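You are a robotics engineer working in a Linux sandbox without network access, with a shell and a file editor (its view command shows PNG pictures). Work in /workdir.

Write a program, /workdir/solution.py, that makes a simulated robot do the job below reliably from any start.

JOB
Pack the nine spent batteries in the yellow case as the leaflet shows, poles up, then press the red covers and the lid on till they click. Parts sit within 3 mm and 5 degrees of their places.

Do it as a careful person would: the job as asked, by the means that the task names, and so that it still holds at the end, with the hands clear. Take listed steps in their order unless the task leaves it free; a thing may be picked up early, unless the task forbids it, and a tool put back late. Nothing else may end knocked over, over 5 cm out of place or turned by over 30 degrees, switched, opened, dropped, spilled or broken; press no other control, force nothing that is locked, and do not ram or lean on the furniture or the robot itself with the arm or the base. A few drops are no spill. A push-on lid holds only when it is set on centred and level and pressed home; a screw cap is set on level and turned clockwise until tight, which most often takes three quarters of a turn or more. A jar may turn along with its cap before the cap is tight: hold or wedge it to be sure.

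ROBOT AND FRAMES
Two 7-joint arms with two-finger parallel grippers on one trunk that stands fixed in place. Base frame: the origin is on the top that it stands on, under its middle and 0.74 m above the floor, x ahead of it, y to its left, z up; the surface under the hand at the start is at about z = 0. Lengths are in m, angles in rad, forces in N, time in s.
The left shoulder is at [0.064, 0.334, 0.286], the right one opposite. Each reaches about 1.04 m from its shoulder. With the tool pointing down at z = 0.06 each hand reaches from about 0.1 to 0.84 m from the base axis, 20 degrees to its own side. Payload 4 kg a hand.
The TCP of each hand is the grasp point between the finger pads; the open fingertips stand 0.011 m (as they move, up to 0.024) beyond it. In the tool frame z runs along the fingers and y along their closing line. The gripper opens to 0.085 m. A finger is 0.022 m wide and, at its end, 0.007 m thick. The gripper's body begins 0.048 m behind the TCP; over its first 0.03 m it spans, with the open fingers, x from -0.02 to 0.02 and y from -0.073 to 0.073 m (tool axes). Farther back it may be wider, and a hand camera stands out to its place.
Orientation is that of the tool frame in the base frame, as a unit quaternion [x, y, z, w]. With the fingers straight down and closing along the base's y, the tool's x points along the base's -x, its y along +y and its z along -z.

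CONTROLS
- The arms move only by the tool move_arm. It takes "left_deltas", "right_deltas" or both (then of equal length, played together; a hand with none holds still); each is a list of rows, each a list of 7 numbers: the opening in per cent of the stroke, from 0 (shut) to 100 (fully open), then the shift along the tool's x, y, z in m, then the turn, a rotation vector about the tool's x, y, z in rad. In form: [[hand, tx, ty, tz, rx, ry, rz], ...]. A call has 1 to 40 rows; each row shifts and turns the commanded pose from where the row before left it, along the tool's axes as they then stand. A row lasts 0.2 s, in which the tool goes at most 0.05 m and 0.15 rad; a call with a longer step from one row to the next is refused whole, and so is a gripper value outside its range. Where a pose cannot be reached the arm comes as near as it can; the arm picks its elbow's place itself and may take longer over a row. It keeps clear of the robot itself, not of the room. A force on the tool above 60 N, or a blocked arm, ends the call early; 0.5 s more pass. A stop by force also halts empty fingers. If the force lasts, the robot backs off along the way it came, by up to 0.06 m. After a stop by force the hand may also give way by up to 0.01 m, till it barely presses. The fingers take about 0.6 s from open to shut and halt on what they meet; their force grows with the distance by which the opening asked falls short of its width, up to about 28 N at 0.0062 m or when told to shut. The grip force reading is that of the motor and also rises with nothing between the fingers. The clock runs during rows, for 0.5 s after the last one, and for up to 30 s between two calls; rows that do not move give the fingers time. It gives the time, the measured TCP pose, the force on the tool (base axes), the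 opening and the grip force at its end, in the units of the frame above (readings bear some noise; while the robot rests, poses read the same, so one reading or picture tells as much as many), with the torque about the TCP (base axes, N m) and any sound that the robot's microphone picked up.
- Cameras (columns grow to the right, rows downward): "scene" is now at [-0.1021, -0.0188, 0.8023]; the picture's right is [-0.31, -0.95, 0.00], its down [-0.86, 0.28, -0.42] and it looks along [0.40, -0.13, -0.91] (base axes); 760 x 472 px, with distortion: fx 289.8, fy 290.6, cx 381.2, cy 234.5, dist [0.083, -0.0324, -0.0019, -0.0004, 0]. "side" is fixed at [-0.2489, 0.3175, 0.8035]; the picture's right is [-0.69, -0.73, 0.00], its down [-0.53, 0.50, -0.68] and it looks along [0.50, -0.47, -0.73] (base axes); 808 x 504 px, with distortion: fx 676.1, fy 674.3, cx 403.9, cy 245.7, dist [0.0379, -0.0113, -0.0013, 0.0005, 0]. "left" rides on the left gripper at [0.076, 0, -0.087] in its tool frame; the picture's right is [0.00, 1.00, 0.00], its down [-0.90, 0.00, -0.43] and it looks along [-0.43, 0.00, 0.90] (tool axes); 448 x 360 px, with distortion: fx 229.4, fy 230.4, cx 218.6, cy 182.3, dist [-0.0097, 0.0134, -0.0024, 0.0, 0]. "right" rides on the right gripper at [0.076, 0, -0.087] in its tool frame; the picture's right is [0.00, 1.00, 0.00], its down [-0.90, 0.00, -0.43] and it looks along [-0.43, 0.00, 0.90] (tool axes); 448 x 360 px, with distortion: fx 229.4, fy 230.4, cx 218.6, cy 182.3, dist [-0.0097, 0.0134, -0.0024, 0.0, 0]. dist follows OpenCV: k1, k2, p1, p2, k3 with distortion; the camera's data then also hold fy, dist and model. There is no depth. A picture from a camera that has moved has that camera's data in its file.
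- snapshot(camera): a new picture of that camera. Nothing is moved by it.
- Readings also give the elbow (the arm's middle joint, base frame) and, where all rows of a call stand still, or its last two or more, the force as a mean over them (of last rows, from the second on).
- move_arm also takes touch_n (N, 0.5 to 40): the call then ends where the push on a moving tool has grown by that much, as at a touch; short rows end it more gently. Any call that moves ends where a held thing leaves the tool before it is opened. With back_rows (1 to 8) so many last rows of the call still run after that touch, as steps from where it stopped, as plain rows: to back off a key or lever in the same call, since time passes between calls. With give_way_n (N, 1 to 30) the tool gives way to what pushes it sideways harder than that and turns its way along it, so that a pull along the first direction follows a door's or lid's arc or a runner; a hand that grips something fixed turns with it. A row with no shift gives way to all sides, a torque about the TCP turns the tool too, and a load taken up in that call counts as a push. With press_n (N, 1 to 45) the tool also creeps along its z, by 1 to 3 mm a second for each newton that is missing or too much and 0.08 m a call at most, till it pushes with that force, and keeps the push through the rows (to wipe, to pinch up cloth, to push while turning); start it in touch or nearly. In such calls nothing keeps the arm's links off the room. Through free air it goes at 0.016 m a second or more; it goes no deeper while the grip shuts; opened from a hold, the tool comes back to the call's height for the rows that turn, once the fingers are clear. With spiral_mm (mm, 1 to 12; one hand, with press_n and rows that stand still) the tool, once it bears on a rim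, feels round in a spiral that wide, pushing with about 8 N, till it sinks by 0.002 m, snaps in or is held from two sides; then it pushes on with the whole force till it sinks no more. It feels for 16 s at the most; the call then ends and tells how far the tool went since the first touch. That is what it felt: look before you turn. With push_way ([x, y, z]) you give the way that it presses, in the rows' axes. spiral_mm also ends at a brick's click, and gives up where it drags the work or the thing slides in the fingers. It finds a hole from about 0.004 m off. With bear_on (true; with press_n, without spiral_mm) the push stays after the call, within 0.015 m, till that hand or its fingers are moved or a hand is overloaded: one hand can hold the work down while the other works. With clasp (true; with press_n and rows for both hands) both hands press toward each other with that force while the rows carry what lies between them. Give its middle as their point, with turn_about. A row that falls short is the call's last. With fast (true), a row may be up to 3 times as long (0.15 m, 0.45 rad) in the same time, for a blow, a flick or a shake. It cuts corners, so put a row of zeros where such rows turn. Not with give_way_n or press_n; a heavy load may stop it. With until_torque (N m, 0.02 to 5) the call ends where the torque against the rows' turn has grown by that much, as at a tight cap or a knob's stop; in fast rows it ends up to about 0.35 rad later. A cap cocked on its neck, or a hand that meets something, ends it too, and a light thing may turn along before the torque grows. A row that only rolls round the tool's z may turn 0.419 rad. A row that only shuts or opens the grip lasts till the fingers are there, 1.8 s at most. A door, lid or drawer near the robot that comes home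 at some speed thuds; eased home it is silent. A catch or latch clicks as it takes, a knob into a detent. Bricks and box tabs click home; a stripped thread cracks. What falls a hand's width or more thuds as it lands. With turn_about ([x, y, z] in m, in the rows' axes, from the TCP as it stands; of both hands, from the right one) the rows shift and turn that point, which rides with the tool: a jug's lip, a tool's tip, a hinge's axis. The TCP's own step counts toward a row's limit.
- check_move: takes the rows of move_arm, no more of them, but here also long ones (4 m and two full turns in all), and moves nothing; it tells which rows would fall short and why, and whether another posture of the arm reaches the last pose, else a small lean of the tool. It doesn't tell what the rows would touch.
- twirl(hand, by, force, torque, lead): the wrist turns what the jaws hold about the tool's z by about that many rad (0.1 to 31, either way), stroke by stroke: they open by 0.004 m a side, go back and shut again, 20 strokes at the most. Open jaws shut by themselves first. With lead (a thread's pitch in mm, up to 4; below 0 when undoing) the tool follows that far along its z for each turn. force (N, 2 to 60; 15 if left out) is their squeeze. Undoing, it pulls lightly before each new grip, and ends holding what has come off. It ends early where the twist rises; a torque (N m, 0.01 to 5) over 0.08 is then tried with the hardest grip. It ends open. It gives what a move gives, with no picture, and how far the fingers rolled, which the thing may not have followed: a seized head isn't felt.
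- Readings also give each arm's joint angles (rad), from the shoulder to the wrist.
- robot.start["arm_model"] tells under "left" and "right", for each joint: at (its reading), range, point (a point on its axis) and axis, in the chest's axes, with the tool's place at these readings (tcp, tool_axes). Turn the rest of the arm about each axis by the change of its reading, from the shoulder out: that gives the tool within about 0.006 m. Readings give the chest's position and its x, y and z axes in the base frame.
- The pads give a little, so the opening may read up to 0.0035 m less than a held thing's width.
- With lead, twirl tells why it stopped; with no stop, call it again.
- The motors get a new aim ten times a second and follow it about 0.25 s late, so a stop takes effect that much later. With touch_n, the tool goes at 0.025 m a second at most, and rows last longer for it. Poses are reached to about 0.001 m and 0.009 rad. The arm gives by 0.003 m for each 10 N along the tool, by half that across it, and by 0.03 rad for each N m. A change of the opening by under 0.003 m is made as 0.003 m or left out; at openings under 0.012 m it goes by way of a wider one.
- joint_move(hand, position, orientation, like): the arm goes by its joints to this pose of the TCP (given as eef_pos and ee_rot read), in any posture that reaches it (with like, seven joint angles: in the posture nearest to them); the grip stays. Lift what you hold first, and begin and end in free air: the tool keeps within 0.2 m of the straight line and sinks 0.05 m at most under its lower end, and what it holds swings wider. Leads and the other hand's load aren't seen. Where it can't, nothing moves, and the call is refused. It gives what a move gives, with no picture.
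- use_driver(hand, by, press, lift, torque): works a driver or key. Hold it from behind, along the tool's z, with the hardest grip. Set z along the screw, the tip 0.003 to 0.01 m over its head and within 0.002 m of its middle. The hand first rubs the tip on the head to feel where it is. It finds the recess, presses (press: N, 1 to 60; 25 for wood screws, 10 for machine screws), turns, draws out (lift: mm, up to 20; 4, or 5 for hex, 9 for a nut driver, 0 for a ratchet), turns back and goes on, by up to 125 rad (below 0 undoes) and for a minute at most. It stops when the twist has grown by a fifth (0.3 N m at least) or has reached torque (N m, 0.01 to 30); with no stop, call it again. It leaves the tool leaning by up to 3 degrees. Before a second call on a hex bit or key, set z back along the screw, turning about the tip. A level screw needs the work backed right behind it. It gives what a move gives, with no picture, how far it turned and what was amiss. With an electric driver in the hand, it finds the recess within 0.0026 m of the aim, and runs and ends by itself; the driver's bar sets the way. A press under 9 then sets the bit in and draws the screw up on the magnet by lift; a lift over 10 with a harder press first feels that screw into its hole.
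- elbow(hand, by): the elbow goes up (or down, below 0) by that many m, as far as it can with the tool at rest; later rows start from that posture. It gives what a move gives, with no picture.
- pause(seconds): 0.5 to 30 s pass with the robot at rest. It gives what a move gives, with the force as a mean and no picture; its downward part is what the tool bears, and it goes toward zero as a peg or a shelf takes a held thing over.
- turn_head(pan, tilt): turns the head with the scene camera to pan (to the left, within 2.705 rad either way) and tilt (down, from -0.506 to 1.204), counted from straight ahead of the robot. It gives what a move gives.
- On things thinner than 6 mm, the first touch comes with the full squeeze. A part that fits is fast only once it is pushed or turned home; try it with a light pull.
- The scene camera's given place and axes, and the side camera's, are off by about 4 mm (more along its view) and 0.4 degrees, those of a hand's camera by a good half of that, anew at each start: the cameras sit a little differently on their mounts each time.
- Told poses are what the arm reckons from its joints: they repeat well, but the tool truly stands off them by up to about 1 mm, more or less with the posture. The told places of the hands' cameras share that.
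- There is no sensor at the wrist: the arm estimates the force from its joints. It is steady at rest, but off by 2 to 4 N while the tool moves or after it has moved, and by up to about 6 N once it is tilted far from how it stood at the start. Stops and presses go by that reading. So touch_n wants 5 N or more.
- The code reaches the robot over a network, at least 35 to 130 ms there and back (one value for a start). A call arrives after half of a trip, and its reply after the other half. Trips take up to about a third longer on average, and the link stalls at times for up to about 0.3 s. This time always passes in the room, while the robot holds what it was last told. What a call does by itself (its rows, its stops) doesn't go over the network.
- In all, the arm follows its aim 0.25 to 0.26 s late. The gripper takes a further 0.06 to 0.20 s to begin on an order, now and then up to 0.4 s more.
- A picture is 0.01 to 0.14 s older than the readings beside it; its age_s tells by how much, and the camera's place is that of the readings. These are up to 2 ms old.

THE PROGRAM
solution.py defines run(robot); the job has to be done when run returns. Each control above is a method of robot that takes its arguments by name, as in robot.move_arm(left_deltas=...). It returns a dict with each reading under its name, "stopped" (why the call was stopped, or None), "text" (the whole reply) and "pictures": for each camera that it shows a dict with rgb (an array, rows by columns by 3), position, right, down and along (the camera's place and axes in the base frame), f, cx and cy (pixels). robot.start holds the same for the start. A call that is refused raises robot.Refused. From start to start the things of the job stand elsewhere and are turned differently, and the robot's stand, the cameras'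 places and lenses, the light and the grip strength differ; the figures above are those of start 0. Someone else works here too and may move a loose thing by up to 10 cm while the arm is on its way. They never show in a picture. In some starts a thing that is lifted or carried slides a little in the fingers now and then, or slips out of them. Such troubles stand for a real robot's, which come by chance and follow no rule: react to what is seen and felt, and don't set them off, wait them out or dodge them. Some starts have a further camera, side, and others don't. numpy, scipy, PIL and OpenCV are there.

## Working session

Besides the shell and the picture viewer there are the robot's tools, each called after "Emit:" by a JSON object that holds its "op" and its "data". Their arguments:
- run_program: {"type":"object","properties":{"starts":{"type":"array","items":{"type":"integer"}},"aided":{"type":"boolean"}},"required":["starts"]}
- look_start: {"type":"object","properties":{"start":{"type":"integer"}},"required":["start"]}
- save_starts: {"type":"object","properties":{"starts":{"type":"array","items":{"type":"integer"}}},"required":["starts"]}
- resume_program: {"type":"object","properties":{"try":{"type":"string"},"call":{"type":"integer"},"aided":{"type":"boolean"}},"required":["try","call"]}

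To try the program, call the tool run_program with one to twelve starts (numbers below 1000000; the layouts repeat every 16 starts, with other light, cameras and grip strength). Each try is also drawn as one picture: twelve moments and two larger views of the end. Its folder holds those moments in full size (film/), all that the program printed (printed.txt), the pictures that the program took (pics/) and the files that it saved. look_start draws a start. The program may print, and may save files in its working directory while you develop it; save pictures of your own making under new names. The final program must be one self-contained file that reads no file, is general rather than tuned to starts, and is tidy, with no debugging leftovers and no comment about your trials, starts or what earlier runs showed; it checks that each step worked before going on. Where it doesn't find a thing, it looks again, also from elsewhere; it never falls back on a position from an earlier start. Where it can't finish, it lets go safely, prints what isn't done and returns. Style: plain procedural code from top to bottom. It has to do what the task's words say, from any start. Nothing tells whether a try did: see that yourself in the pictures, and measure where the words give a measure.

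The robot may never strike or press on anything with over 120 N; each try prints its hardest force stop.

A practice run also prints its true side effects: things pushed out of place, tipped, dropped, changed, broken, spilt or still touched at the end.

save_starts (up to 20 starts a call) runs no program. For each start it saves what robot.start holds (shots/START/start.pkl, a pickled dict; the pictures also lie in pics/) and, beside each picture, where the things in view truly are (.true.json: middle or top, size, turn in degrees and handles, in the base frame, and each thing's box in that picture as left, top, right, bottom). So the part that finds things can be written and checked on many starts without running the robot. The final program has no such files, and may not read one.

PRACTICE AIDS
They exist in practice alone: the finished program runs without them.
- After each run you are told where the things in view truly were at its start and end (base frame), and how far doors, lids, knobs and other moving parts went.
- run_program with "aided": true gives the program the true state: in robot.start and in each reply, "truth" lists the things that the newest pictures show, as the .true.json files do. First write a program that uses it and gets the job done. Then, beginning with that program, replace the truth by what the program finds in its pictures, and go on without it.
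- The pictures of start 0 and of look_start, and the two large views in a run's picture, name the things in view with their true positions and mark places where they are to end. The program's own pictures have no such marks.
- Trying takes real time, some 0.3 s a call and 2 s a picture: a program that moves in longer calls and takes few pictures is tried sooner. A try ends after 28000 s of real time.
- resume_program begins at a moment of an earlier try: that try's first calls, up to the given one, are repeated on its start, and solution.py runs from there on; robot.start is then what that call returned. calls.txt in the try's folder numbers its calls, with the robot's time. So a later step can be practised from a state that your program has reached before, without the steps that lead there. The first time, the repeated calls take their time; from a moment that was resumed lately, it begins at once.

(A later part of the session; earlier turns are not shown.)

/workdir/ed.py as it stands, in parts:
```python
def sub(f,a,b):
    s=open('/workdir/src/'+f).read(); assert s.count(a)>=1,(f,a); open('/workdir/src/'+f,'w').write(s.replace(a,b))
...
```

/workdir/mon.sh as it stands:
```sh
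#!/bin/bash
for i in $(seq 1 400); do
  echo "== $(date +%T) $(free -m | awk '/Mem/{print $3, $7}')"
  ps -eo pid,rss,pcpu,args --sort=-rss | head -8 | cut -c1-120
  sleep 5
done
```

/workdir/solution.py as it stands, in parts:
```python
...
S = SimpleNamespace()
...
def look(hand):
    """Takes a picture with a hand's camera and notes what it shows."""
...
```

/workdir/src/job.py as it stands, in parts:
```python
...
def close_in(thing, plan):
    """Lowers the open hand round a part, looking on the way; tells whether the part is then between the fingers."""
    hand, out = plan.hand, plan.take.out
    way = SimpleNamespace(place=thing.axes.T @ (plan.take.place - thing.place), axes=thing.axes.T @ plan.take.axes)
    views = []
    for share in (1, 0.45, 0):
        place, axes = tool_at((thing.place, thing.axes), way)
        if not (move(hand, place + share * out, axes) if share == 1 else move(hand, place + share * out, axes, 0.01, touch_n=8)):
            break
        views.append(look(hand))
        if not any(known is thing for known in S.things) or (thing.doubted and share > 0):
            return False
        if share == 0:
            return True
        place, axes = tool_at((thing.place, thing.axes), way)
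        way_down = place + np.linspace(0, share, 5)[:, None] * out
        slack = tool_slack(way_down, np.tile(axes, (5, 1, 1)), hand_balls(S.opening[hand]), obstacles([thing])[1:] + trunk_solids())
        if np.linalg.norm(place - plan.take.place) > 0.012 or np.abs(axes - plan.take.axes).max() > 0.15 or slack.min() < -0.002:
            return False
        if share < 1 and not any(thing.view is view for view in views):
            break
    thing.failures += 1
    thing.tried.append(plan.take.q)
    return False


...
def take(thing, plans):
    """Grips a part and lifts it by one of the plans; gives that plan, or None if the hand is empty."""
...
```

View /workdir/v/a.png

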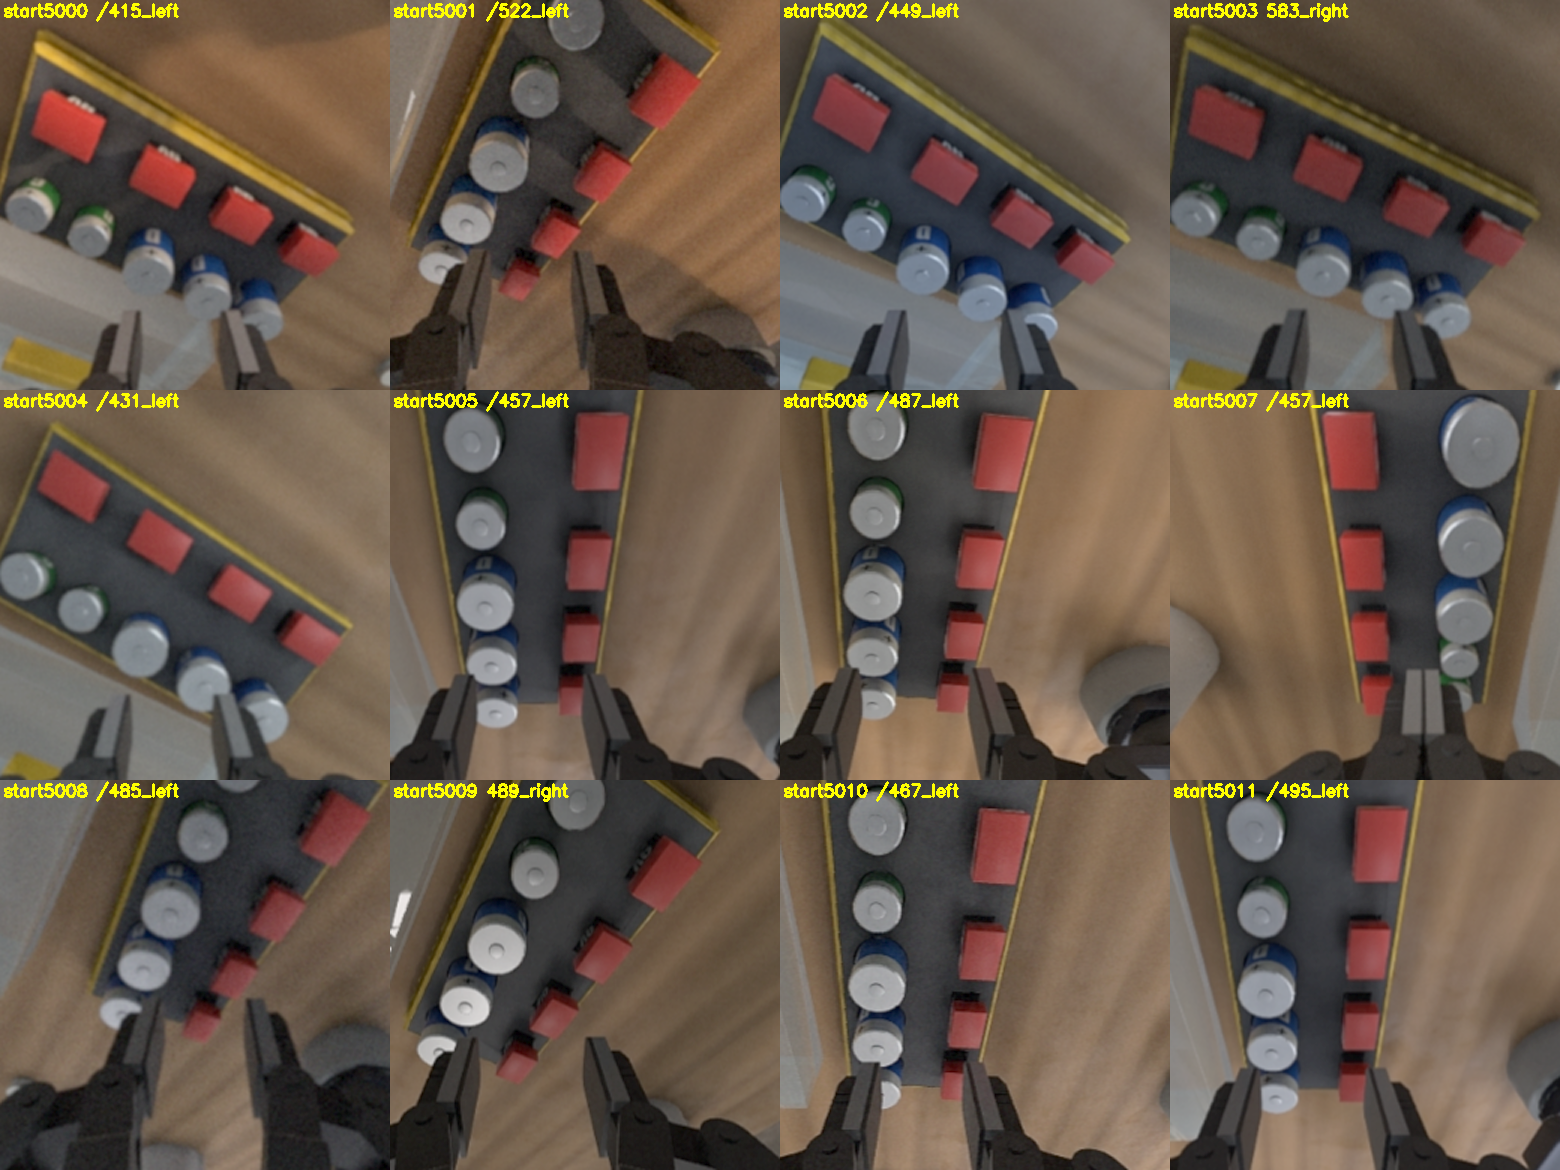

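```bash
cd /workdir && grep -n "S.looks\|\.view\b\|S.dismissed\|S.visited" solution.py; grep -n "^def \|^# ----" solution.py | sed -n 45,140p | cut -c1-130
```

```text
502:    nodes = np.vstack([start, goal, raised, PARKED, *S.visited[hand][-12:], scattered])
598:    S.visited[hand] += path[:-1]
1031:            thing.view, thing.doubted = view, False
1055:        thing.view, thing.doubted = view, likeness(thing) < NEW_MATCH[kind] or thing.sight < 0.85
1063:        if thing.match < 0.45 and any(known.kind == kind and np.linalg.norm(known.place - thing.place) < 0.02 for known in S.dismissed):
1216:    for seen_by, earlier_aim, earlier_sight in S.looks:
1236:        S.looks.append((best.hand, aim, best.sight))
1341:    S.upset, S.dismissed = True, []
1354:        S.dismissed.append(thing)
1371:        S.dismissed += [thing] * (not thing.examined)
1476:        if share < 1 and not any(thing.view is view for view in views):
1743:    S.visited = {hand: [] for hand in HANDS}
1744:    S.things, S.held, S.room, S.leaflets, S.looks, S.dismissed = [], [], [], [], [], []
474:# ---------------------------------------------------------------- paths
476:def leg_is_clear(hand, start, end, carried, solids):
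485:def waypoints(hand, q, nudges, shifts, carried, solids):
492:def find_path(hand, start, goal, carried, solids, attempt=0):
524:def short_legs(hand, start, end):
533:# ---------------------------------------------------------------- moving
535:def other(hand):
539:def joints(hand):
543:def tool_pose(hand):
547:def play(hand, steps, **options):
554:def set_opening(hand, opening):
560:def move(hand, place, axes, step=0.03, **options):
571:def shift(hand, by, step=0.03, **options):
576:def travel(hand, goal):
589:def rise(hand):
597:def follow(hand, path):
602:def swing(hand, posture):
613:# ---------------------------------------------------------------- pictures
615:def ramp(values, low, high):
619:def blurred(image, sigma):
623:def colour_maps(rgb):
647:def make_view(camera, picture):
660:def set_mount(view):
668:def project(view, points):
673:def at_height(view, pixels, height):
680:def sample(image, pixels):
686:def paint(mask, view, points):
693:def paint_solids(mask, view, solids):
702:def hide_robot(view):
717:# ---------------------------------------------------------------- what the things look like
719:def circle(radius, x=0.0, y=0.0, corners=24):
724:def rectangle(half_x, half_y, x=0.0, y=0.0):
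728:def level_face(outline, z, colour):
732:def drum(outline, levels, bands, bottom, top):
740:def faces_of(kind):
757:def make_model(kind):
777:def colour_at(view, colours, pixels):
785:def colour_match(views, kind, places, axes):
805:# ---------------------------------------------------------------- fitting edges
807:def twists(pivot, shifts, turns):
812:def twist_thing(thing, twist):
817:def edge_profiles(view, thing, freedoms, reach):
840:def best_step(profiles, slopes, weights, spread, so_far=0.0):
865:def fit(views, thing, freedoms, spread):
877:def on_table(thing):
882:def calibrate(views):
905:# ---------------------------------------------------------------- finding things
907:def rests(kind):
913:def slants(kind):
918:def blobs(view, kind):
935:def judge(views, thing, spread=(0.003, 0.003, 0.08)):
949:def best_poses(views, kind, place, rest, step, yaws):
960:def locate(views, kind, near, rest, floor=0.0):
975:def explain(view, kind, pixel, rest):
980:def best_of(things):
984:def blocked(eye, points, solid):
989:def screened(view, things):
995:def screened_before(view, thing):
1002:def forget(thing):
1006:def loose(kind):
1010:def neighbours(thing):
1017:def missing(kind):
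1022:def track(view, thing):
1040:def likeness(thing):
1045:def discover(view, kind):
1072:def notice(view):
1090:def shows_top(view, thing):
1103:def hollowness(views, cover, side):
1113:def find_case(views, others):
1120:# ---------------------------------------------------------------- the room
1122:def table_grid():
1127:def wood_map(views, grid):
1134:def least_band(values, share=0.4):
1141:def measure_room(views):
1160:def in_work_zone(points):
1167:def map_table(views):
1179:# ---------------------------------------------------------------- looking about
1181:def take_view(camera):
1187:def head_views():
1195:def look(hand):
1207:def viewpoints(hand, aim, leans):
1229:def go_to_view(aim, hands=HANDS, leans=STEEP):
1243:def look_at(aim, leans=OBLIQUE):
1248:def park(hand):
1256:def work_with(hand):
1263:def overview():
1270:def measure_case():
1282:def study_room():
1309:def promise(points, kinds):
1320:def search(kinds):
1333:def search_afresh(kind):
1339:def find_dropped(kind, place):
1349:def examine(thing):
1376:def settle_doubts(kind):
1385:def parts_to_take(kind):
1398:def place_case(case):
```

```bash
cd /workdir && sed -n 613,716p solution.py; sed -n 1020,1090p solution.py; sed -n 1120,1378p solution.py
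```

```text
# ---------------------------------------------------------------- pictures

def ramp(values, low, high):
    return np.clip((values - low) / (high - low), 0, 1)


def blurred(image, sigma):
    return cv2.GaussianBlur(image, (0, 0), sigma)


def colour_maps(rgb):
    """How much each pixel looks like each colour, judged against the wood of the table."""
    soft = blurred(rgb, 0.7) + 6
    r, b, light = np.log(soft[..., 0] / soft[..., 1]), np.log(soft[..., 2] / soft[..., 1]), soft.mean(2)
    brown = (r > 0.1) & (r < 0.5) & (b < -0.17) & (b > -0.6)
    if brown.mean() > 0.02:
        r, b = r - np.median(r[brown]) + 0.27, b - np.median(b[brown]) - 0.34
    wood = ramp(np.hypot(r - 0.27, b + 0.34), 0.25, 0.15)
    level = np.median(light[brown]) if brown.any() else np.median(light)
    sums = blurred(cv2.resize(np.dstack([wood * light, wood]), None, fx=0.125, fy=0.125, interpolation=cv2.INTER_AREA), 3)
    shade = light / cv2.resize((sums[..., 0] + 0.01 * level) / (sums[..., 1] + 0.01), light.shape[::-1])
    grey = ramp(np.hypot(r, b - 0.03), 0.32, 0.18)
    silver = grey * ramp(shade, 0.6, 0.9)
    disc, square = cv2.getStructuringElement(cv2.MORPH_ELLIPSE, (19, 19)), np.ones((61, 61), np.uint8)
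    red, glow = ramp(r, 0.5, 0.75) * ramp(b, -0.55, -0.35), np.maximum(soft[..., 0] - soft[..., 1], 1)
    sunken = ramp(cv2.morphologyEx(glow, cv2.MORPH_CLOSE, square) / glow, 1.15, 1.4)
    return {'wood': wood, 'red': red, 'hollow': red * sunken,
            'yellow': ramp(b, -0.55, -0.75) * ramp(r, -0.1, 0.05) * ramp(r, 0.6, 0.45),
            'blue': ramp(b - 0.5 * r, 0.15, 0.3), 'green': ramp(-r - 0.3 * b, 0.12, 0.3) * ramp(b, -0.1, -0.3),
            'silver': silver, 'metal': silver, 'slate': grey * ramp(shade, 1.1, 0.8), 'dull': np.maximum(grey, ramp(shade, 0.95, 0.7)),
            'spot': grey * ramp(light / cv2.morphologyEx(light, cv2.MORPH_OPEN, disc), 1.25, 1.7),
            'hole': ramp(cv2.morphologyEx(light, cv2.MORPH_CLOSE, square) / light, 1.2, 1.6)}


def make_view(camera, picture):
    """A picture freed from the lens's distortion, with its colours and the camera's told pose."""
    lens = np.array([[picture['f'], 0, picture['cx']], [0, picture.get('fy', picture['f']), picture['cy']], [0, 0, 1]], float)
    size = picture['rgb'].shape[1::-1]
    u, v = cv2.initUndistortRectifyMap(lens, np.array(picture.get('dist', np.zeros(5)), float), None, lens, size, cv2.CV_32FC1)
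    rgb = cv2.remap(picture['rgb'], u, v, cv2.INTER_CUBIC, borderMode=cv2.BORDER_REPLICATE).astype(np.float32)
    axes = Rotation.from_matrix(np.stack([picture['right'], picture['down'], picture['along']], 1)).as_matrix()
    view = SimpleNamespace(camera=camera, lens=lens, rgb=rgb, colour=colour_maps(rgb), told=(np.array(picture['position'], float), axes),
                           framed=(u > 1) & (v > 1) & (u < size[0] - 2) & (v < size[1] - 2))
    set_mount(view)
    return view


def set_mount(view):
    """Corrects the told pose of the camera by what is known of its mount."""
    place, axes = view.told
    error = S.mount[view.camera]
    view.place = place + (axes @ error[:3] if view.camera in HANDS else error[:3])
    view.axes = axes @ Rotation.from_rotvec(error[3:]).as_matrix()


def project(view, points):
    local = (points - view.place) @ view.axes
    return local[..., :2] / np.maximum(local[..., 2:], 0.001) * np.diag(view.lens)[:2] + view.lens[:2, 2]


def at_height(view, pixels, height):
    """Where the rays through pixels meet a level plane."""
    flat = (np.asarray(pixels) - view.lens[:2, 2]) / np.diag(view.lens)[:2]
    rays = flat @ view.axes[:, :2].T + view.axes[:, 2]
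    return view.place + rays * (height - view.place[2]) / np.minimum(rays[..., 2:], -0.001)


def sample(image, pixels):
    """The image's values at rows of pixels; zero outside it."""
    grid = np.clip(pixels, -9, 9999).astype(np.float32).reshape(-1, pixels.shape[-2], 2)
    return cv2.remap(image.astype(np.float32, copy=False), grid, None, cv2.INTER_LINEAR).reshape(pixels.shape[:-1] + image.shape[2:])


def paint(mask, view, points):
    """Marks the outline of those points that lie before the camera."""
    ahead = points[(points - view.place) @ view.axes[:, 2] > (0.015 if view.camera in HANDS else 0.1)]
    if len(ahead) > 2:
        cv2.fillConvexPoly(mask, cv2.convexHull(np.round(project(view, ahead)).astype(np.int32)), 1)


def paint_solids(mask, view, solids):
    round_about = np.c_[circle(1, corners=12), np.zeros(12)]
    lattice = np.array(list(product((-1, 1), np.linspace(-1, 1, 5), np.linspace(-1, 1, 5))))
    for solid in solids:
        points = (lattice[:, None] * solid[3:6] + solid[6] * round_about).reshape(-1, 3)
        paint(mask, view, points @ solid[7:].reshape(3, 3).T + solid[:3])
    return mask


def hide_robot(view):
    """Notes where the robot and the leaflets stand in the picture."""
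    mask = paint_solids((~view.framed).astype(np.uint8), view, [solid for solid in trunk_solids() if solid[2] < 0.7] + S.leaflets)
    for hand in HANDS:
        balls = hand_balls(S.now[hand + '_width'])
        centres, radii = robot_balls(hand, joints(hand), balls)
        place, axes = tool_pose(hand)
        centres[0, -len(balls):] = place + balls[:, :3] @ axes.T
        for centre, radius in zip(centres[0], radii):
            if np.linalg.norm(centre - view.place) > radius + 0.01:
                side = unit(np.cross(centre - view.place, [0.01, 0.6, 0.8]))
                paint(mask, view, centre + circle(radius, corners=12) @ [side, np.cross(side, unit(centre - view.place))])
    view.hidden = cv2.dilate(mask, np.ones((7, 7), np.uint8))




def track(view, thing):
    """Looks for a known loose part where it was last seen."""
    clear, refit = screened_before(view, thing), make_thing(thing.kind, thing.place, thing.axes)
    distance = np.linalg.norm(thing.place - view.place)
    if distance > SIGHT or colour_match([clear], thing.kind, thing.place[None], thing.axes[None])[1][0] < 0.75:
        return
    points = S.models[thing.kind].patches[0] @ thing.axes.T + thing.place
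    if judge([clear], refit) > (SAME_MATCH[thing.kind] if is_upright(thing) else FAINT_MATCH):
        if thing.examined:
            thing.view, thing.doubted = view, False
        if distance < max(thing.distance, 0.25) and (thing.distance > 0.2 or refit.match > 0.65 * thing.match):
            thing.place, thing.axes, thing.match, thing.distance = refit.place, refit.axes, refit.match, distance
    elif sample(view.colour['wood'], project(view, points)).mean() > 0.8:
        forget(thing)
    elif distance < max(thing.distance, 0.3):
        thing.doubted = True


def likeness(thing):
    """A thing's match, discounted far to the side of the case, where the things of other jobs stand."""
    return thing.match - 3 * max(0, abs(thing.place[1] - S.middle[1]) - 0.37)


def discover(view, kind):
    """Adds the parts of a kind that explain patches for which no known thing stands.

    Partly hidden ones are kept to be examined. Once something has fallen, so are faint likenesses, and parts may lie in any way.
    """
    rest_of_view = screened(view, [thing for thing in S.things if not thing.doubted])
    for pixel in blobs(rest_of_view, kind)[:12]:
        if rest_of_view.hidden[int(pixel[1]), int(pixel[0])]:
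            continue
        thing = best_of([explain(rest_of_view, kind, pixel, rest) for rest in rests(kind)[:4 if S.upset else 1]])
        thing.view, thing.doubted = view, likeness(thing) < NEW_MATCH[kind] or thing.sight < 0.85
        thing.examined = not (S.upset or thing.doubted)
        likely = thing.sight > 0.5 and likeness(thing) > (FAINT_MATCH if S.upset and thing.sight > 0.7 else NEW_MATCH[kind])
        near = [known for known in S.things if known.doubted and np.linalg.norm(known.place - thing.place) < 0.04]
        if not likely or thing.distance > SIGHT + 0.02 or not in_work_zone(thing.place[None])[0]:
            continue
        if thing.doubted and any(known.kind == kind for known in near):
            continue
        if thing.match < 0.45 and any(known.kind == kind and np.linalg.norm(known.place - thing.place) < 0.02 for known in S.dismissed):
            continue
        if not thing.doubted:
            for known in near:
                forget(known)
        S.things.append(thing)
        rest_of_view = screened(rest_of_view, [thing])


def notice(view):
    """Brings the list of things and the map of what is still to be searched up to date with a picture."""
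    for thing in [thing for kind in PLACES for thing in loose(kind)]:
        track(view, thing)
    for kind in ('lid', *CELLS, 'cover', 'block'):
        if missing(kind) > 0:
            discover(view, kind)
        if missing(kind) <= 0 and all(thing.examined or thing.doubted for thing in loose(kind)):
            S.things = [thing for thing in S.things if thing.kind != kind or not thing.doubted]
    explained = screened(view, S.things).hidden
    low, high = project(view, S.points + 0.005 * UP), project(view, S.points + 0.045 * UP)
    seen = (sample(cv2.erode(1 - explained, np.ones((7, 7), np.uint8)), low) > 0.9) & (np.linalg.norm(S.points - view.place, axis=1) < SIGHT - 0.05)
    S.bare[seen] = ((sample(view.colour['wood'], low) > 0.5) & (sample(view.colour['wood'] + explained, high) > 0.5))[seen]
    S.times_seen += seen & (sample(cv2.erode(1 - view.hidden, np.ones((51, 51), np.uint8)), low) > 0.9)
    for thing in S.things:
        S.bare |= gaps(S.points, solids_of(thing)[0]) < 0.012


def shows_top(view, thing):
# ---------------------------------------------------------------- the room

def table_grid():
    x, y = np.meshgrid(np.arange(-0.13, 0.95, 0.005), np.arange(-1.1, 0.8, 0.005), indexing='ij')
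    return np.dstack([x, y, np.zeros_like(x)])


def wood_map(views, grid):
    """Where the pictures show the bare top of the table."""
    seen = np.array([sample(view.framed, project(view, grid)) for view in views])
    wood = np.array([sample(view.colour['wood'], project(view, grid)) for view in views])
    return ((seen * wood).sum(0) > 0.5 * seen.sum(0) + 0.1).astype(np.uint8)


def least_band(values, share=0.4):
    """The middle of the lowest band of values that is at least this share as dense as the densest."""
    near = np.abs(values - values[:, None]) < 0.008
    counts = near.sum(1)
    return np.median(values[near[np.where(counts >= share * counts.max(), values, np.inf).argmin()]])


def measure_room(views):
    """Finds the wall at the right, the wall at the back and the leaflets from where the table's wood ends."""
    grid = table_grid()
    _, labels, stats, _ = cv2.connectedComponentsWithStats(wood_map(views, grid), connectivity=4)
    wood = (labels > 0) & (stats[labels, 4] > 300)
    if wood.sum() < 2000:
        raise Unfinished('the table is not in sight')
    xs, ys = grid[:, 0, 0], grid[0, :, 1]
    S.side_wall = least_band(ys[wood.argmax(1)][wood.any(1)]) - 0.0025
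    depth = np.where(wood.any(0), xs[::-1][wood[::-1].argmax(0)] + 0.0025, xs[0])
    foot = least_band(depth[wood.any(0)], 1.0)
    S.back_wall = max(np.percentile(depth, 98), foot + 0.2)
    ends = np.flatnonzero(np.diff(np.r_[0, (depth < foot + 0.015) & (ys > S.side_wall + 0.02), 0])).reshape(-1, 2) - [0, 1]
    slope = turn_y(-LEAFLET_SLOPE)
    S.leaflets = [prism([foot, (right + left) / 2, 0] + slope @ [0.154, 0, -0.1], [0.154, (left - right) / 2, 0.1], 0, slope)
                  for right, left in ys[ends] if left - right > 0.15]
    S.room = [prism([0, S.side_wall - 1.015, 1], [3, 1, 2]), prism([S.back_wall + 1, 0, 1], [1, 3, 2])] + S.leaflets


def in_work_zone(points):
    """Whether points lie on the part of the table round the case that belongs to this job."""
    offset = points - S.middle
    return ((np.abs(offset[:, :2]) < WORK_ZONE).all(1) & (points[:, 0] > S.front_edge + 0.025) & (points[:, 1] > S.side_wall)
            & np.all([gaps(points * [1, 1, 0], solid) > 0 for solid in S.room + trunk_solids()], 0))


def map_table(views):
    """Lays a grid of points over the work zone and notes which of them the head sees bare."""
    grid = table_grid()
    wood = wood_map(views, grid)
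    S.front_edge = least_band(grid[:, 0, 0][wood.argmax(0)][wood.any(0)])
    points = grid[::2, ::2].reshape(-1, 3)
    inside = in_work_zone(points) & (points[:, 1] > S.side_wall + 0.012)
    inside &= np.all([gaps(points, solid) > 0.015 for solid in S.room + trunk_solids()], 0)
    S.points, S.times_seen = points[inside], np.zeros(inside.sum(), int)
    S.bare = cv2.erode(wood, np.ones((2, 2), np.uint8))[::2, ::2].ravel()[inside] > 0


# ---------------------------------------------------------------- looking about

def take_view(camera):
    view = make_view(camera, S.robot.snapshot(camera=camera)['pictures'][camera])
    hide_robot(view)
    return view


def head_views():
    views = []
    for pan in (-0.9, -0.3, 0.3):
        S.now = S.robot.turn_head(pan=pan, tilt=1.15)
        views.append(take_view('scene'))
    return views


def look(hand):
    """Takes a picture with a hand's camera and notes what it shows."""
    view = take_view(hand)
    for thing in S.held:
        place, axes = tool_pose(hand)
        thing.axes = axes @ S.grip.axes.T
        thing.place = place - thing.axes @ S.grip.place
        view = screened(view, [thing])
    notice(view)
    return view


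def viewpoints(hand, aim, leans):
    """Clear postures in which a hand's camera sees a point from above, with a cost that grows where it has looked before."""
    eye_place, eye_axes = S.eye[hand]
    settings = list(product(np.arange(12) * np.pi / 6, leans, (0.24, 0.32)))
    axes = np.array([tool_axes(yaw, lean) for yaw, lean, _ in settings])
    sights = axes @ (eye_axes @ unit(np.array([0, -0.15, 1.0])))
    eyes = aim - np.array(settings)[:, 2:] * sights
    solids = [solid for solid in obstacles()[1:] + trunk_solids() if gaps(aim, solid) > 0.003]
    costs = np.array([6.0 * any(blocked(eye, aim[None], solid)[0] for solid in solids) for eye in eyes]) + 4 * np.array(settings)[:, 2]
    for seen_by, earlier_aim, earlier_sight in S.looks:
        if np.linalg.norm(earlier_aim - aim) < 0.04:
            costs += (3 if seen_by == hand else 1.5) * np.exp(-(np.linalg.norm(sights - earlier_sight, axis=1) / 0.4) ** 2)
    q, index = postures(hand, eyes - axes @ eye_place, axes)
    if not len(q):
        return []
    clear = (limit_room(hand, q) > 0.1) & (arm_slack(hand, q, carried_by(hand), obstacles() + [headroom()]) > 0.015)
    clear &= forward(hand, q)[0][:, 5:, 0].min(1) > 0.08
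    return [SimpleNamespace(hand=hand, q=posture, sight=sights[k],
                            cost=costs[k] + posture_cost(posture) + 0.3 * np.abs(posture - joints(hand)).max() + 1.5 * (hand != S.working))
            for posture, k in zip(q[clear], index[clear])]


def go_to_view(aim, hands=HANDS, leans=STEEP):
    """Takes a hand to a fresh view of a point and gives that hand, or None."""
    for _ in range(3):
        options = [option for hand in ([S.working] if S.held else hands) for option in viewpoints(hand, aim, leans)]
        if not options:
            return None
        best = min(options, key=lambda option: option.cost)
        S.looks.append((best.hand, aim, best.sight))
        if work_with(best.hand) and travel(best.hand, best.q):
            play(best.hand, np.zeros((1, 6)))
            return best.hand
    return None


def look_at(aim, leans=OBLIQUE):
    hand = go_to_view(aim, HANDS, leans)
    return look(hand) if hand else None


def park(hand):
    """Takes an arm up and out of the way."""
    if np.abs(joints(hand) - PARKED).max() > 0.3 and not travel(hand, PARKED):
        return False
    S.resting[hand] = joints(hand)
    return True


def work_with(hand):
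    if not park(other(hand)):
        return False
    S.working = hand
    return True


def overview():
    """Takes the arms out of the way and pictures the whole table with the head."""
    if not all([park(hand) for hand in HANDS]):
        raise Unfinished('an arm cannot be taken out of the way')
    S.overview = head_views()


def measure_case():
    """Fits the case and the mounts of the hands' cameras to views from all round, and gives these views."""
    for least_match in (0.55, 0.45, 0.3):
        S.mount.update({hand: np.zeros(6) for hand in HANDS})
        views = [take_view(hand) for hand in HANDS for _ in range(4) if go_to_view(S.case.place + 0.016 * UP, [hand])]
        S.case = find_case(views, []) or S.case
        S.things = [S.case]
        if views and calibrate(views) > least_match:
            return views
    raise Unfinished('the case cannot be measured')


def study_room():
    """Finds the walls, the leaflets and the case, and measures how the cameras sit."""
    measure_room(head_views())
    S.room = S.room[:1] + [prism([1.6, 0, 1], [1, 3, 2]), prism([0, 0, 0], [3, 3, 0.28])]
    for hand in HANDS:
        shift(hand, UP * max(0, 0.4 - tool_pose(hand)[0][2]))
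        S.resting[hand] = joints(hand)
    for _ in range(3):
        overview()
        S.case = find_case(S.overview, [])
        if S.case:
            break
    else:
        raise Unfinished('the case is not in sight')
    measure_room(S.overview)
    S.middle, S.things = S.case.place, [S.case]
    views = measure_case()
    if np.linalg.norm(S.case.place - S.middle) < 0.025:
        S.mount['scene'][:3] = S.case.place - S.middle
    for view in S.overview:
        set_mount(view)
    measure_room(S.overview)
    map_table(S.overview)
    for view in views:
        notice(view)


def promise(points, kinds):
    """For each point: one if the head sees it unexplained, and up to two more if it shows the colour of one of these kinds."""
    shown, coloured = np.zeros(len(points)), np.zeros(len(points))
    for view in S.overview:
        hidden = screened(view, S.things).hidden
        shown = np.maximum(shown, sample(1 - cv2.dilate(hidden, np.ones((7, 7), np.uint8)), project(view, points)))
        for kind in kinds:
            coloured = np.maximum(coloured, sample(view.colour[SEED_COLOURS[kind][-1]] * (1 - hidden), project(view, points + 0.01 * UP)))
    return shown + 2 * coloured


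def search(kinds):
    """Looks at what the head could not tell apart or could not see, till the parts of these kinds are accounted for."""
    for _ in range(30):
        left, sought = np.flatnonzero(~S.bare & (S.times_seen < 3)), [kind for kind in kinds if missing(kind) > 0]
        if not len(left) or not sought:
            return
        points = S.points[left]
        point = points[np.argmin(np.linalg.norm(points - S.middle, axis=1) - 0.3 * promise(points, sought) + 0.25 * S.times_seen[left])]
        apart = np.linalg.norm(points - point, axis=1)
        S.times_seen[left[apart < 0.04]] += 1
        look_at((point + points[apart < 0.1].mean(0)) / 2 + 0.02 * UP)


def search_afresh(kind):
    overview()
    map_table(S.overview)
    search([kind])


def find_dropped(kind, place):
    """Looks below where a part was lost, for it and for what it may have knocked, then farther off."""
    S.upset, S.dismissed = True, []
    for _ in range(3):
        look_at(place * [1, 1, 0] + 0.02 * UP)
    settle_doubts(kind)
    if missing(kind) > 0:
        search_afresh(kind)


def examine(thing):
    """Looks at a part from several sides to learn whether it is there and how it lies."""
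    views = [take_view(hand) for _ in range(3) for hand in [go_to_view(thing.place, HANDS, OBLIQUE)] if hand]
    forget(thing)
    if not views:
        S.dismissed.append(thing)
        return
    clear = [screened_before(view, thing) for view in views]
    found = best_of([locate(clear, thing.kind, thing.place, rest) for rest in rests(thing.kind)])
    if found.match < 0.4 and thing.kind != 'lid':
        leaning = sorted([locate(clear, thing.kind, thing.place, slant) for slant in slants(thing.kind)], key=lambda pose: -pose.match)[:3]
        for pose in leaning * 2:
            judge(clear, pose, (0.003, 0.003, 0.1, 0.003, 0.15, 0.15))
        found = best_of([found] + [pose for pose in leaning if pose.match > 1.25 * found.match])
    if thing.kind == 'cover' and hollowness(clear, found, 1) > hollowness(clear, found, -1):
        found.axes = found.axes @ turn_y(np.pi)
    if likeness(found) > NEW_MATCH[thing.kind] - 0.04 and found.sight > 0.4:
        found.failures = thing.failures + thing.doubted
        S.things = [known for known in S.things if known.home is not None or known is S.case
                    or np.linalg.norm(known.place - found.place) > (0.04 if known.doubted else 0.012)] + [found]
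        S.upset = S.upset or not is_upright(found)
    else:
        S.dismissed += [thing] * (not thing.examined)
        for view in views:
            notice(view)


def settle_doubts(kind):
    """Examines the parts whose way of lying is not certain, and those of a kind that were not seen well."""
    for _ in range(10):
```

```bash
cd /workdir && cat ed.py; sed -n 533,611p solution.py; grep -n "view=None\|thing.view\|views = \[\]\|views.append" src/*.py
```

```text
def sub(f,a,b):
    s=open('/workdir/src/'+f).read(); assert s.count(a)>=1,(f,a); open('/workdir/src/'+f,'w').write(s.replace(a,b))
def cut(f,a,b,new):
    s=open('/workdir/src/'+f).read(); i=s.index(a); j=s.index(b,i) if b else len(s); open('/workdir/src/'+f,'w').write(s[:i]+new+s[j:])
# ---------------------------------------------------------------- moving

def other(hand):
    return HANDS[1 - HANDS.index(hand)]


def joints(hand):
    return np.array(S.now[hand + '_joint angles'])


def tool_pose(hand):
    return np.array(S.now[hand + '_eef_pos']), Rotation.from_quat(S.now[hand + '_ee_rot']).as_matrix()


def play(hand, steps, **options):
    """Runs rows of shifts and turns with the opening that the hand has been given."""
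    opening = float(np.clip(100 * S.opening[hand] / STROKE, 0, 100))
    S.now = S.robot.move_arm(**{hand + '_deltas': [[opening, *map(float, step)] for step in steps]}, **options)
    S.clicked = S.clicked or any(sound in str(S.now.get('heard')) for sound in ('snap', 'click'))


def set_opening(hand, opening):
    if opening != S.opening[hand]:
        S.opening[hand] = opening
        play(hand, np.zeros((1, 6)))


def move(hand, place, axes, step=0.03, **options):
    """Takes the tool straight to a pose and tells whether it got there."""
    start, start_axes = tool_pose(hand)
    turn = Rotation.from_matrix(start_axes.T @ axes).as_rotvec()
    count = int(min(38, max(np.linalg.norm(place - start) / step, np.linalg.norm(turn) / 0.1))) + 1
    turned = start_axes @ Rotation.from_rotvec(np.arange(count)[:, None] * turn / count).as_matrix()
    steps = np.hstack([(place - start) @ turned, np.tile(turn, (count, 1))]) / count
    play(hand, np.vstack([steps, np.zeros((1, 6))]), **options)
    return not S.now['stopped'] and np.linalg.norm(tool_pose(hand)[0] - place) < 0.003


def shift(hand, by, step=0.03, **options):
    place, axes = tool_pose(hand)
    return move(hand, place + by, axes, step, **options)


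def travel(hand, goal):
    """Takes an arm through free air to a posture and tells whether it got there."""
    for attempt in range(6):
        path = find_path(hand, joints(hand), goal, carried_by(hand), obstacles() + [headroom()], attempt)
        if path is not None and follow(hand, path):
            return True
        if S.held and not holding(S.working):
            break
        if attempt % 2:
            rise(hand)
    return False


def rise(hand):
    """Lifts the tool a little if that brings the arm no nearer to anything."""
    place, axes = tool_pose(hand)
    q, arrived = inverse(hand, joints(hand), place + 0.06 * UP, axes)
    if arrived[0] and leg_is_clear(hand, joints(hand), q[0], carried_by(hand), obstacles()):
        shift(hand, 0.06 * UP)


def follow(hand, path):
    S.visited[hand] += path[:-1]
    return all(swing(hand, end) for start, goal in zip(path, path[1:]) for end in short_legs(hand, start, goal))


def swing(hand, posture):
    """Moves the joints straight to a posture, in smaller steps if the robot refuses; tells whether they got there."""
    points, _, tcp, tool = forward(hand, posture)
    try:
        S.now = S.robot.joint_move(hand=hand, position=tcp[0].tolist(), like=posture.tolist(),
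                                   orientation=Rotation.from_matrix(tool[0]).as_quat().tolist())
    except S.robot.Refused:
        return np.abs(joints(hand) - posture).max() > 0.4 and swing(hand, (joints(hand) + posture) / 2) and swing(hand, posture)
    return not S.now['stopped'] and np.abs(forward(hand, joints(hand))[0] - points).max() < 0.02 and np.abs(joints(hand) - posture).max() < 0.5

src/find.py:127:            thing.view, thing.doubted = view, False
src/find.py:151:        thing.view, thing.doubted = view, likeness(thing) < NEW_MATCH[kind] or thing.sight < 0.85
src/job.py:28:    views = []
src/job.py:33:        views.append(look(hand))
src/job.py:43:        if share < 1 and not any(thing.view is view for view in views):
src/look.py:10:    views = []
src/look.py:13:        views.append(take_view('scene'))
src/plan.py:6:                           match=0.0, sight=0.0, distance=1.0, view=None, doubted=False, examined=True, failures=0, tried=[])
```

```bash
cd /workdir && python3 - <<'EOF'
from ed import sub
sub('find.py',"thing.view, thing.doubted = view, False","thing.seen_at, thing.doubted = S.now['time_s'], False")
sub('find.py',"thing.view, thing.doubted = view, likeness","thing.seen_at, thing.doubted = S.now['time_s'], likeness")
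sub('plan.py',"view=None","seen_at=0.0")
sub('job.py',"""    hand, out = plan.hand, plan.take.out
""","""    hand, out, began = plan.hand, plan.take.out, S.now['time_s']
""")
sub('job.py',"""    views = []
    for share in (1, 0.45, 0):""","""    for share in (1, 0.45, 0):""")
sub('job.py',"        views.append(look(hand))\n","        look(hand)\n")
sub('job.py',"not any(thing.view is view for view in views)","thing.seen_at <= began")
EOF
grep -n "\.view\b" src/*.py spy.py; python3 build.py && diff solution.py safe_v3.py; python3 -m pyflakes solution.py 2>&1 | head; nohup ./mon.sh > mon.txt 2>&1 &
```

```text
spy.py:24:    t=copy.copy(t); t.view=None; return t
1775 lines
285c285
<                            match=0.0, sight=0.0, distance=1.0, seen_at=0.0, doubted=False, examined=True, failures=0, tried=[])
---
>                            match=0.0, sight=0.0, distance=1.0, view=None, doubted=False, examined=True, failures=0, tried=[])
1031c1031
<             thing.seen_at, thing.doubted = S.now['time_s'], False
---
>             thing.view, thing.doubted = view, False
1055c1055
<         thing.seen_at, thing.doubted = S.now['time_s'], likeness(thing) < NEW_MATCH[kind] or thing.sight < 0.85
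---
>         thing.view, thing.doubted = view, likeness(thing) < NEW_MATCH[kind] or thing.sight < 0.85
1459c1459
<     hand, out, began = plan.hand, plan.take.out, S.now['time_s']
---
>     hand, out = plan.hand, plan.take.out
1460a1461
>     views = []
1465c1466
<         look(hand)
---
>         views.append(look(hand))
1475c1476
<         if share < 1 and thing.seen_at <= began:
---
>         if share < 1 and not any(thing.view is view for view in views):
python3.13: No module named pyflakes
```

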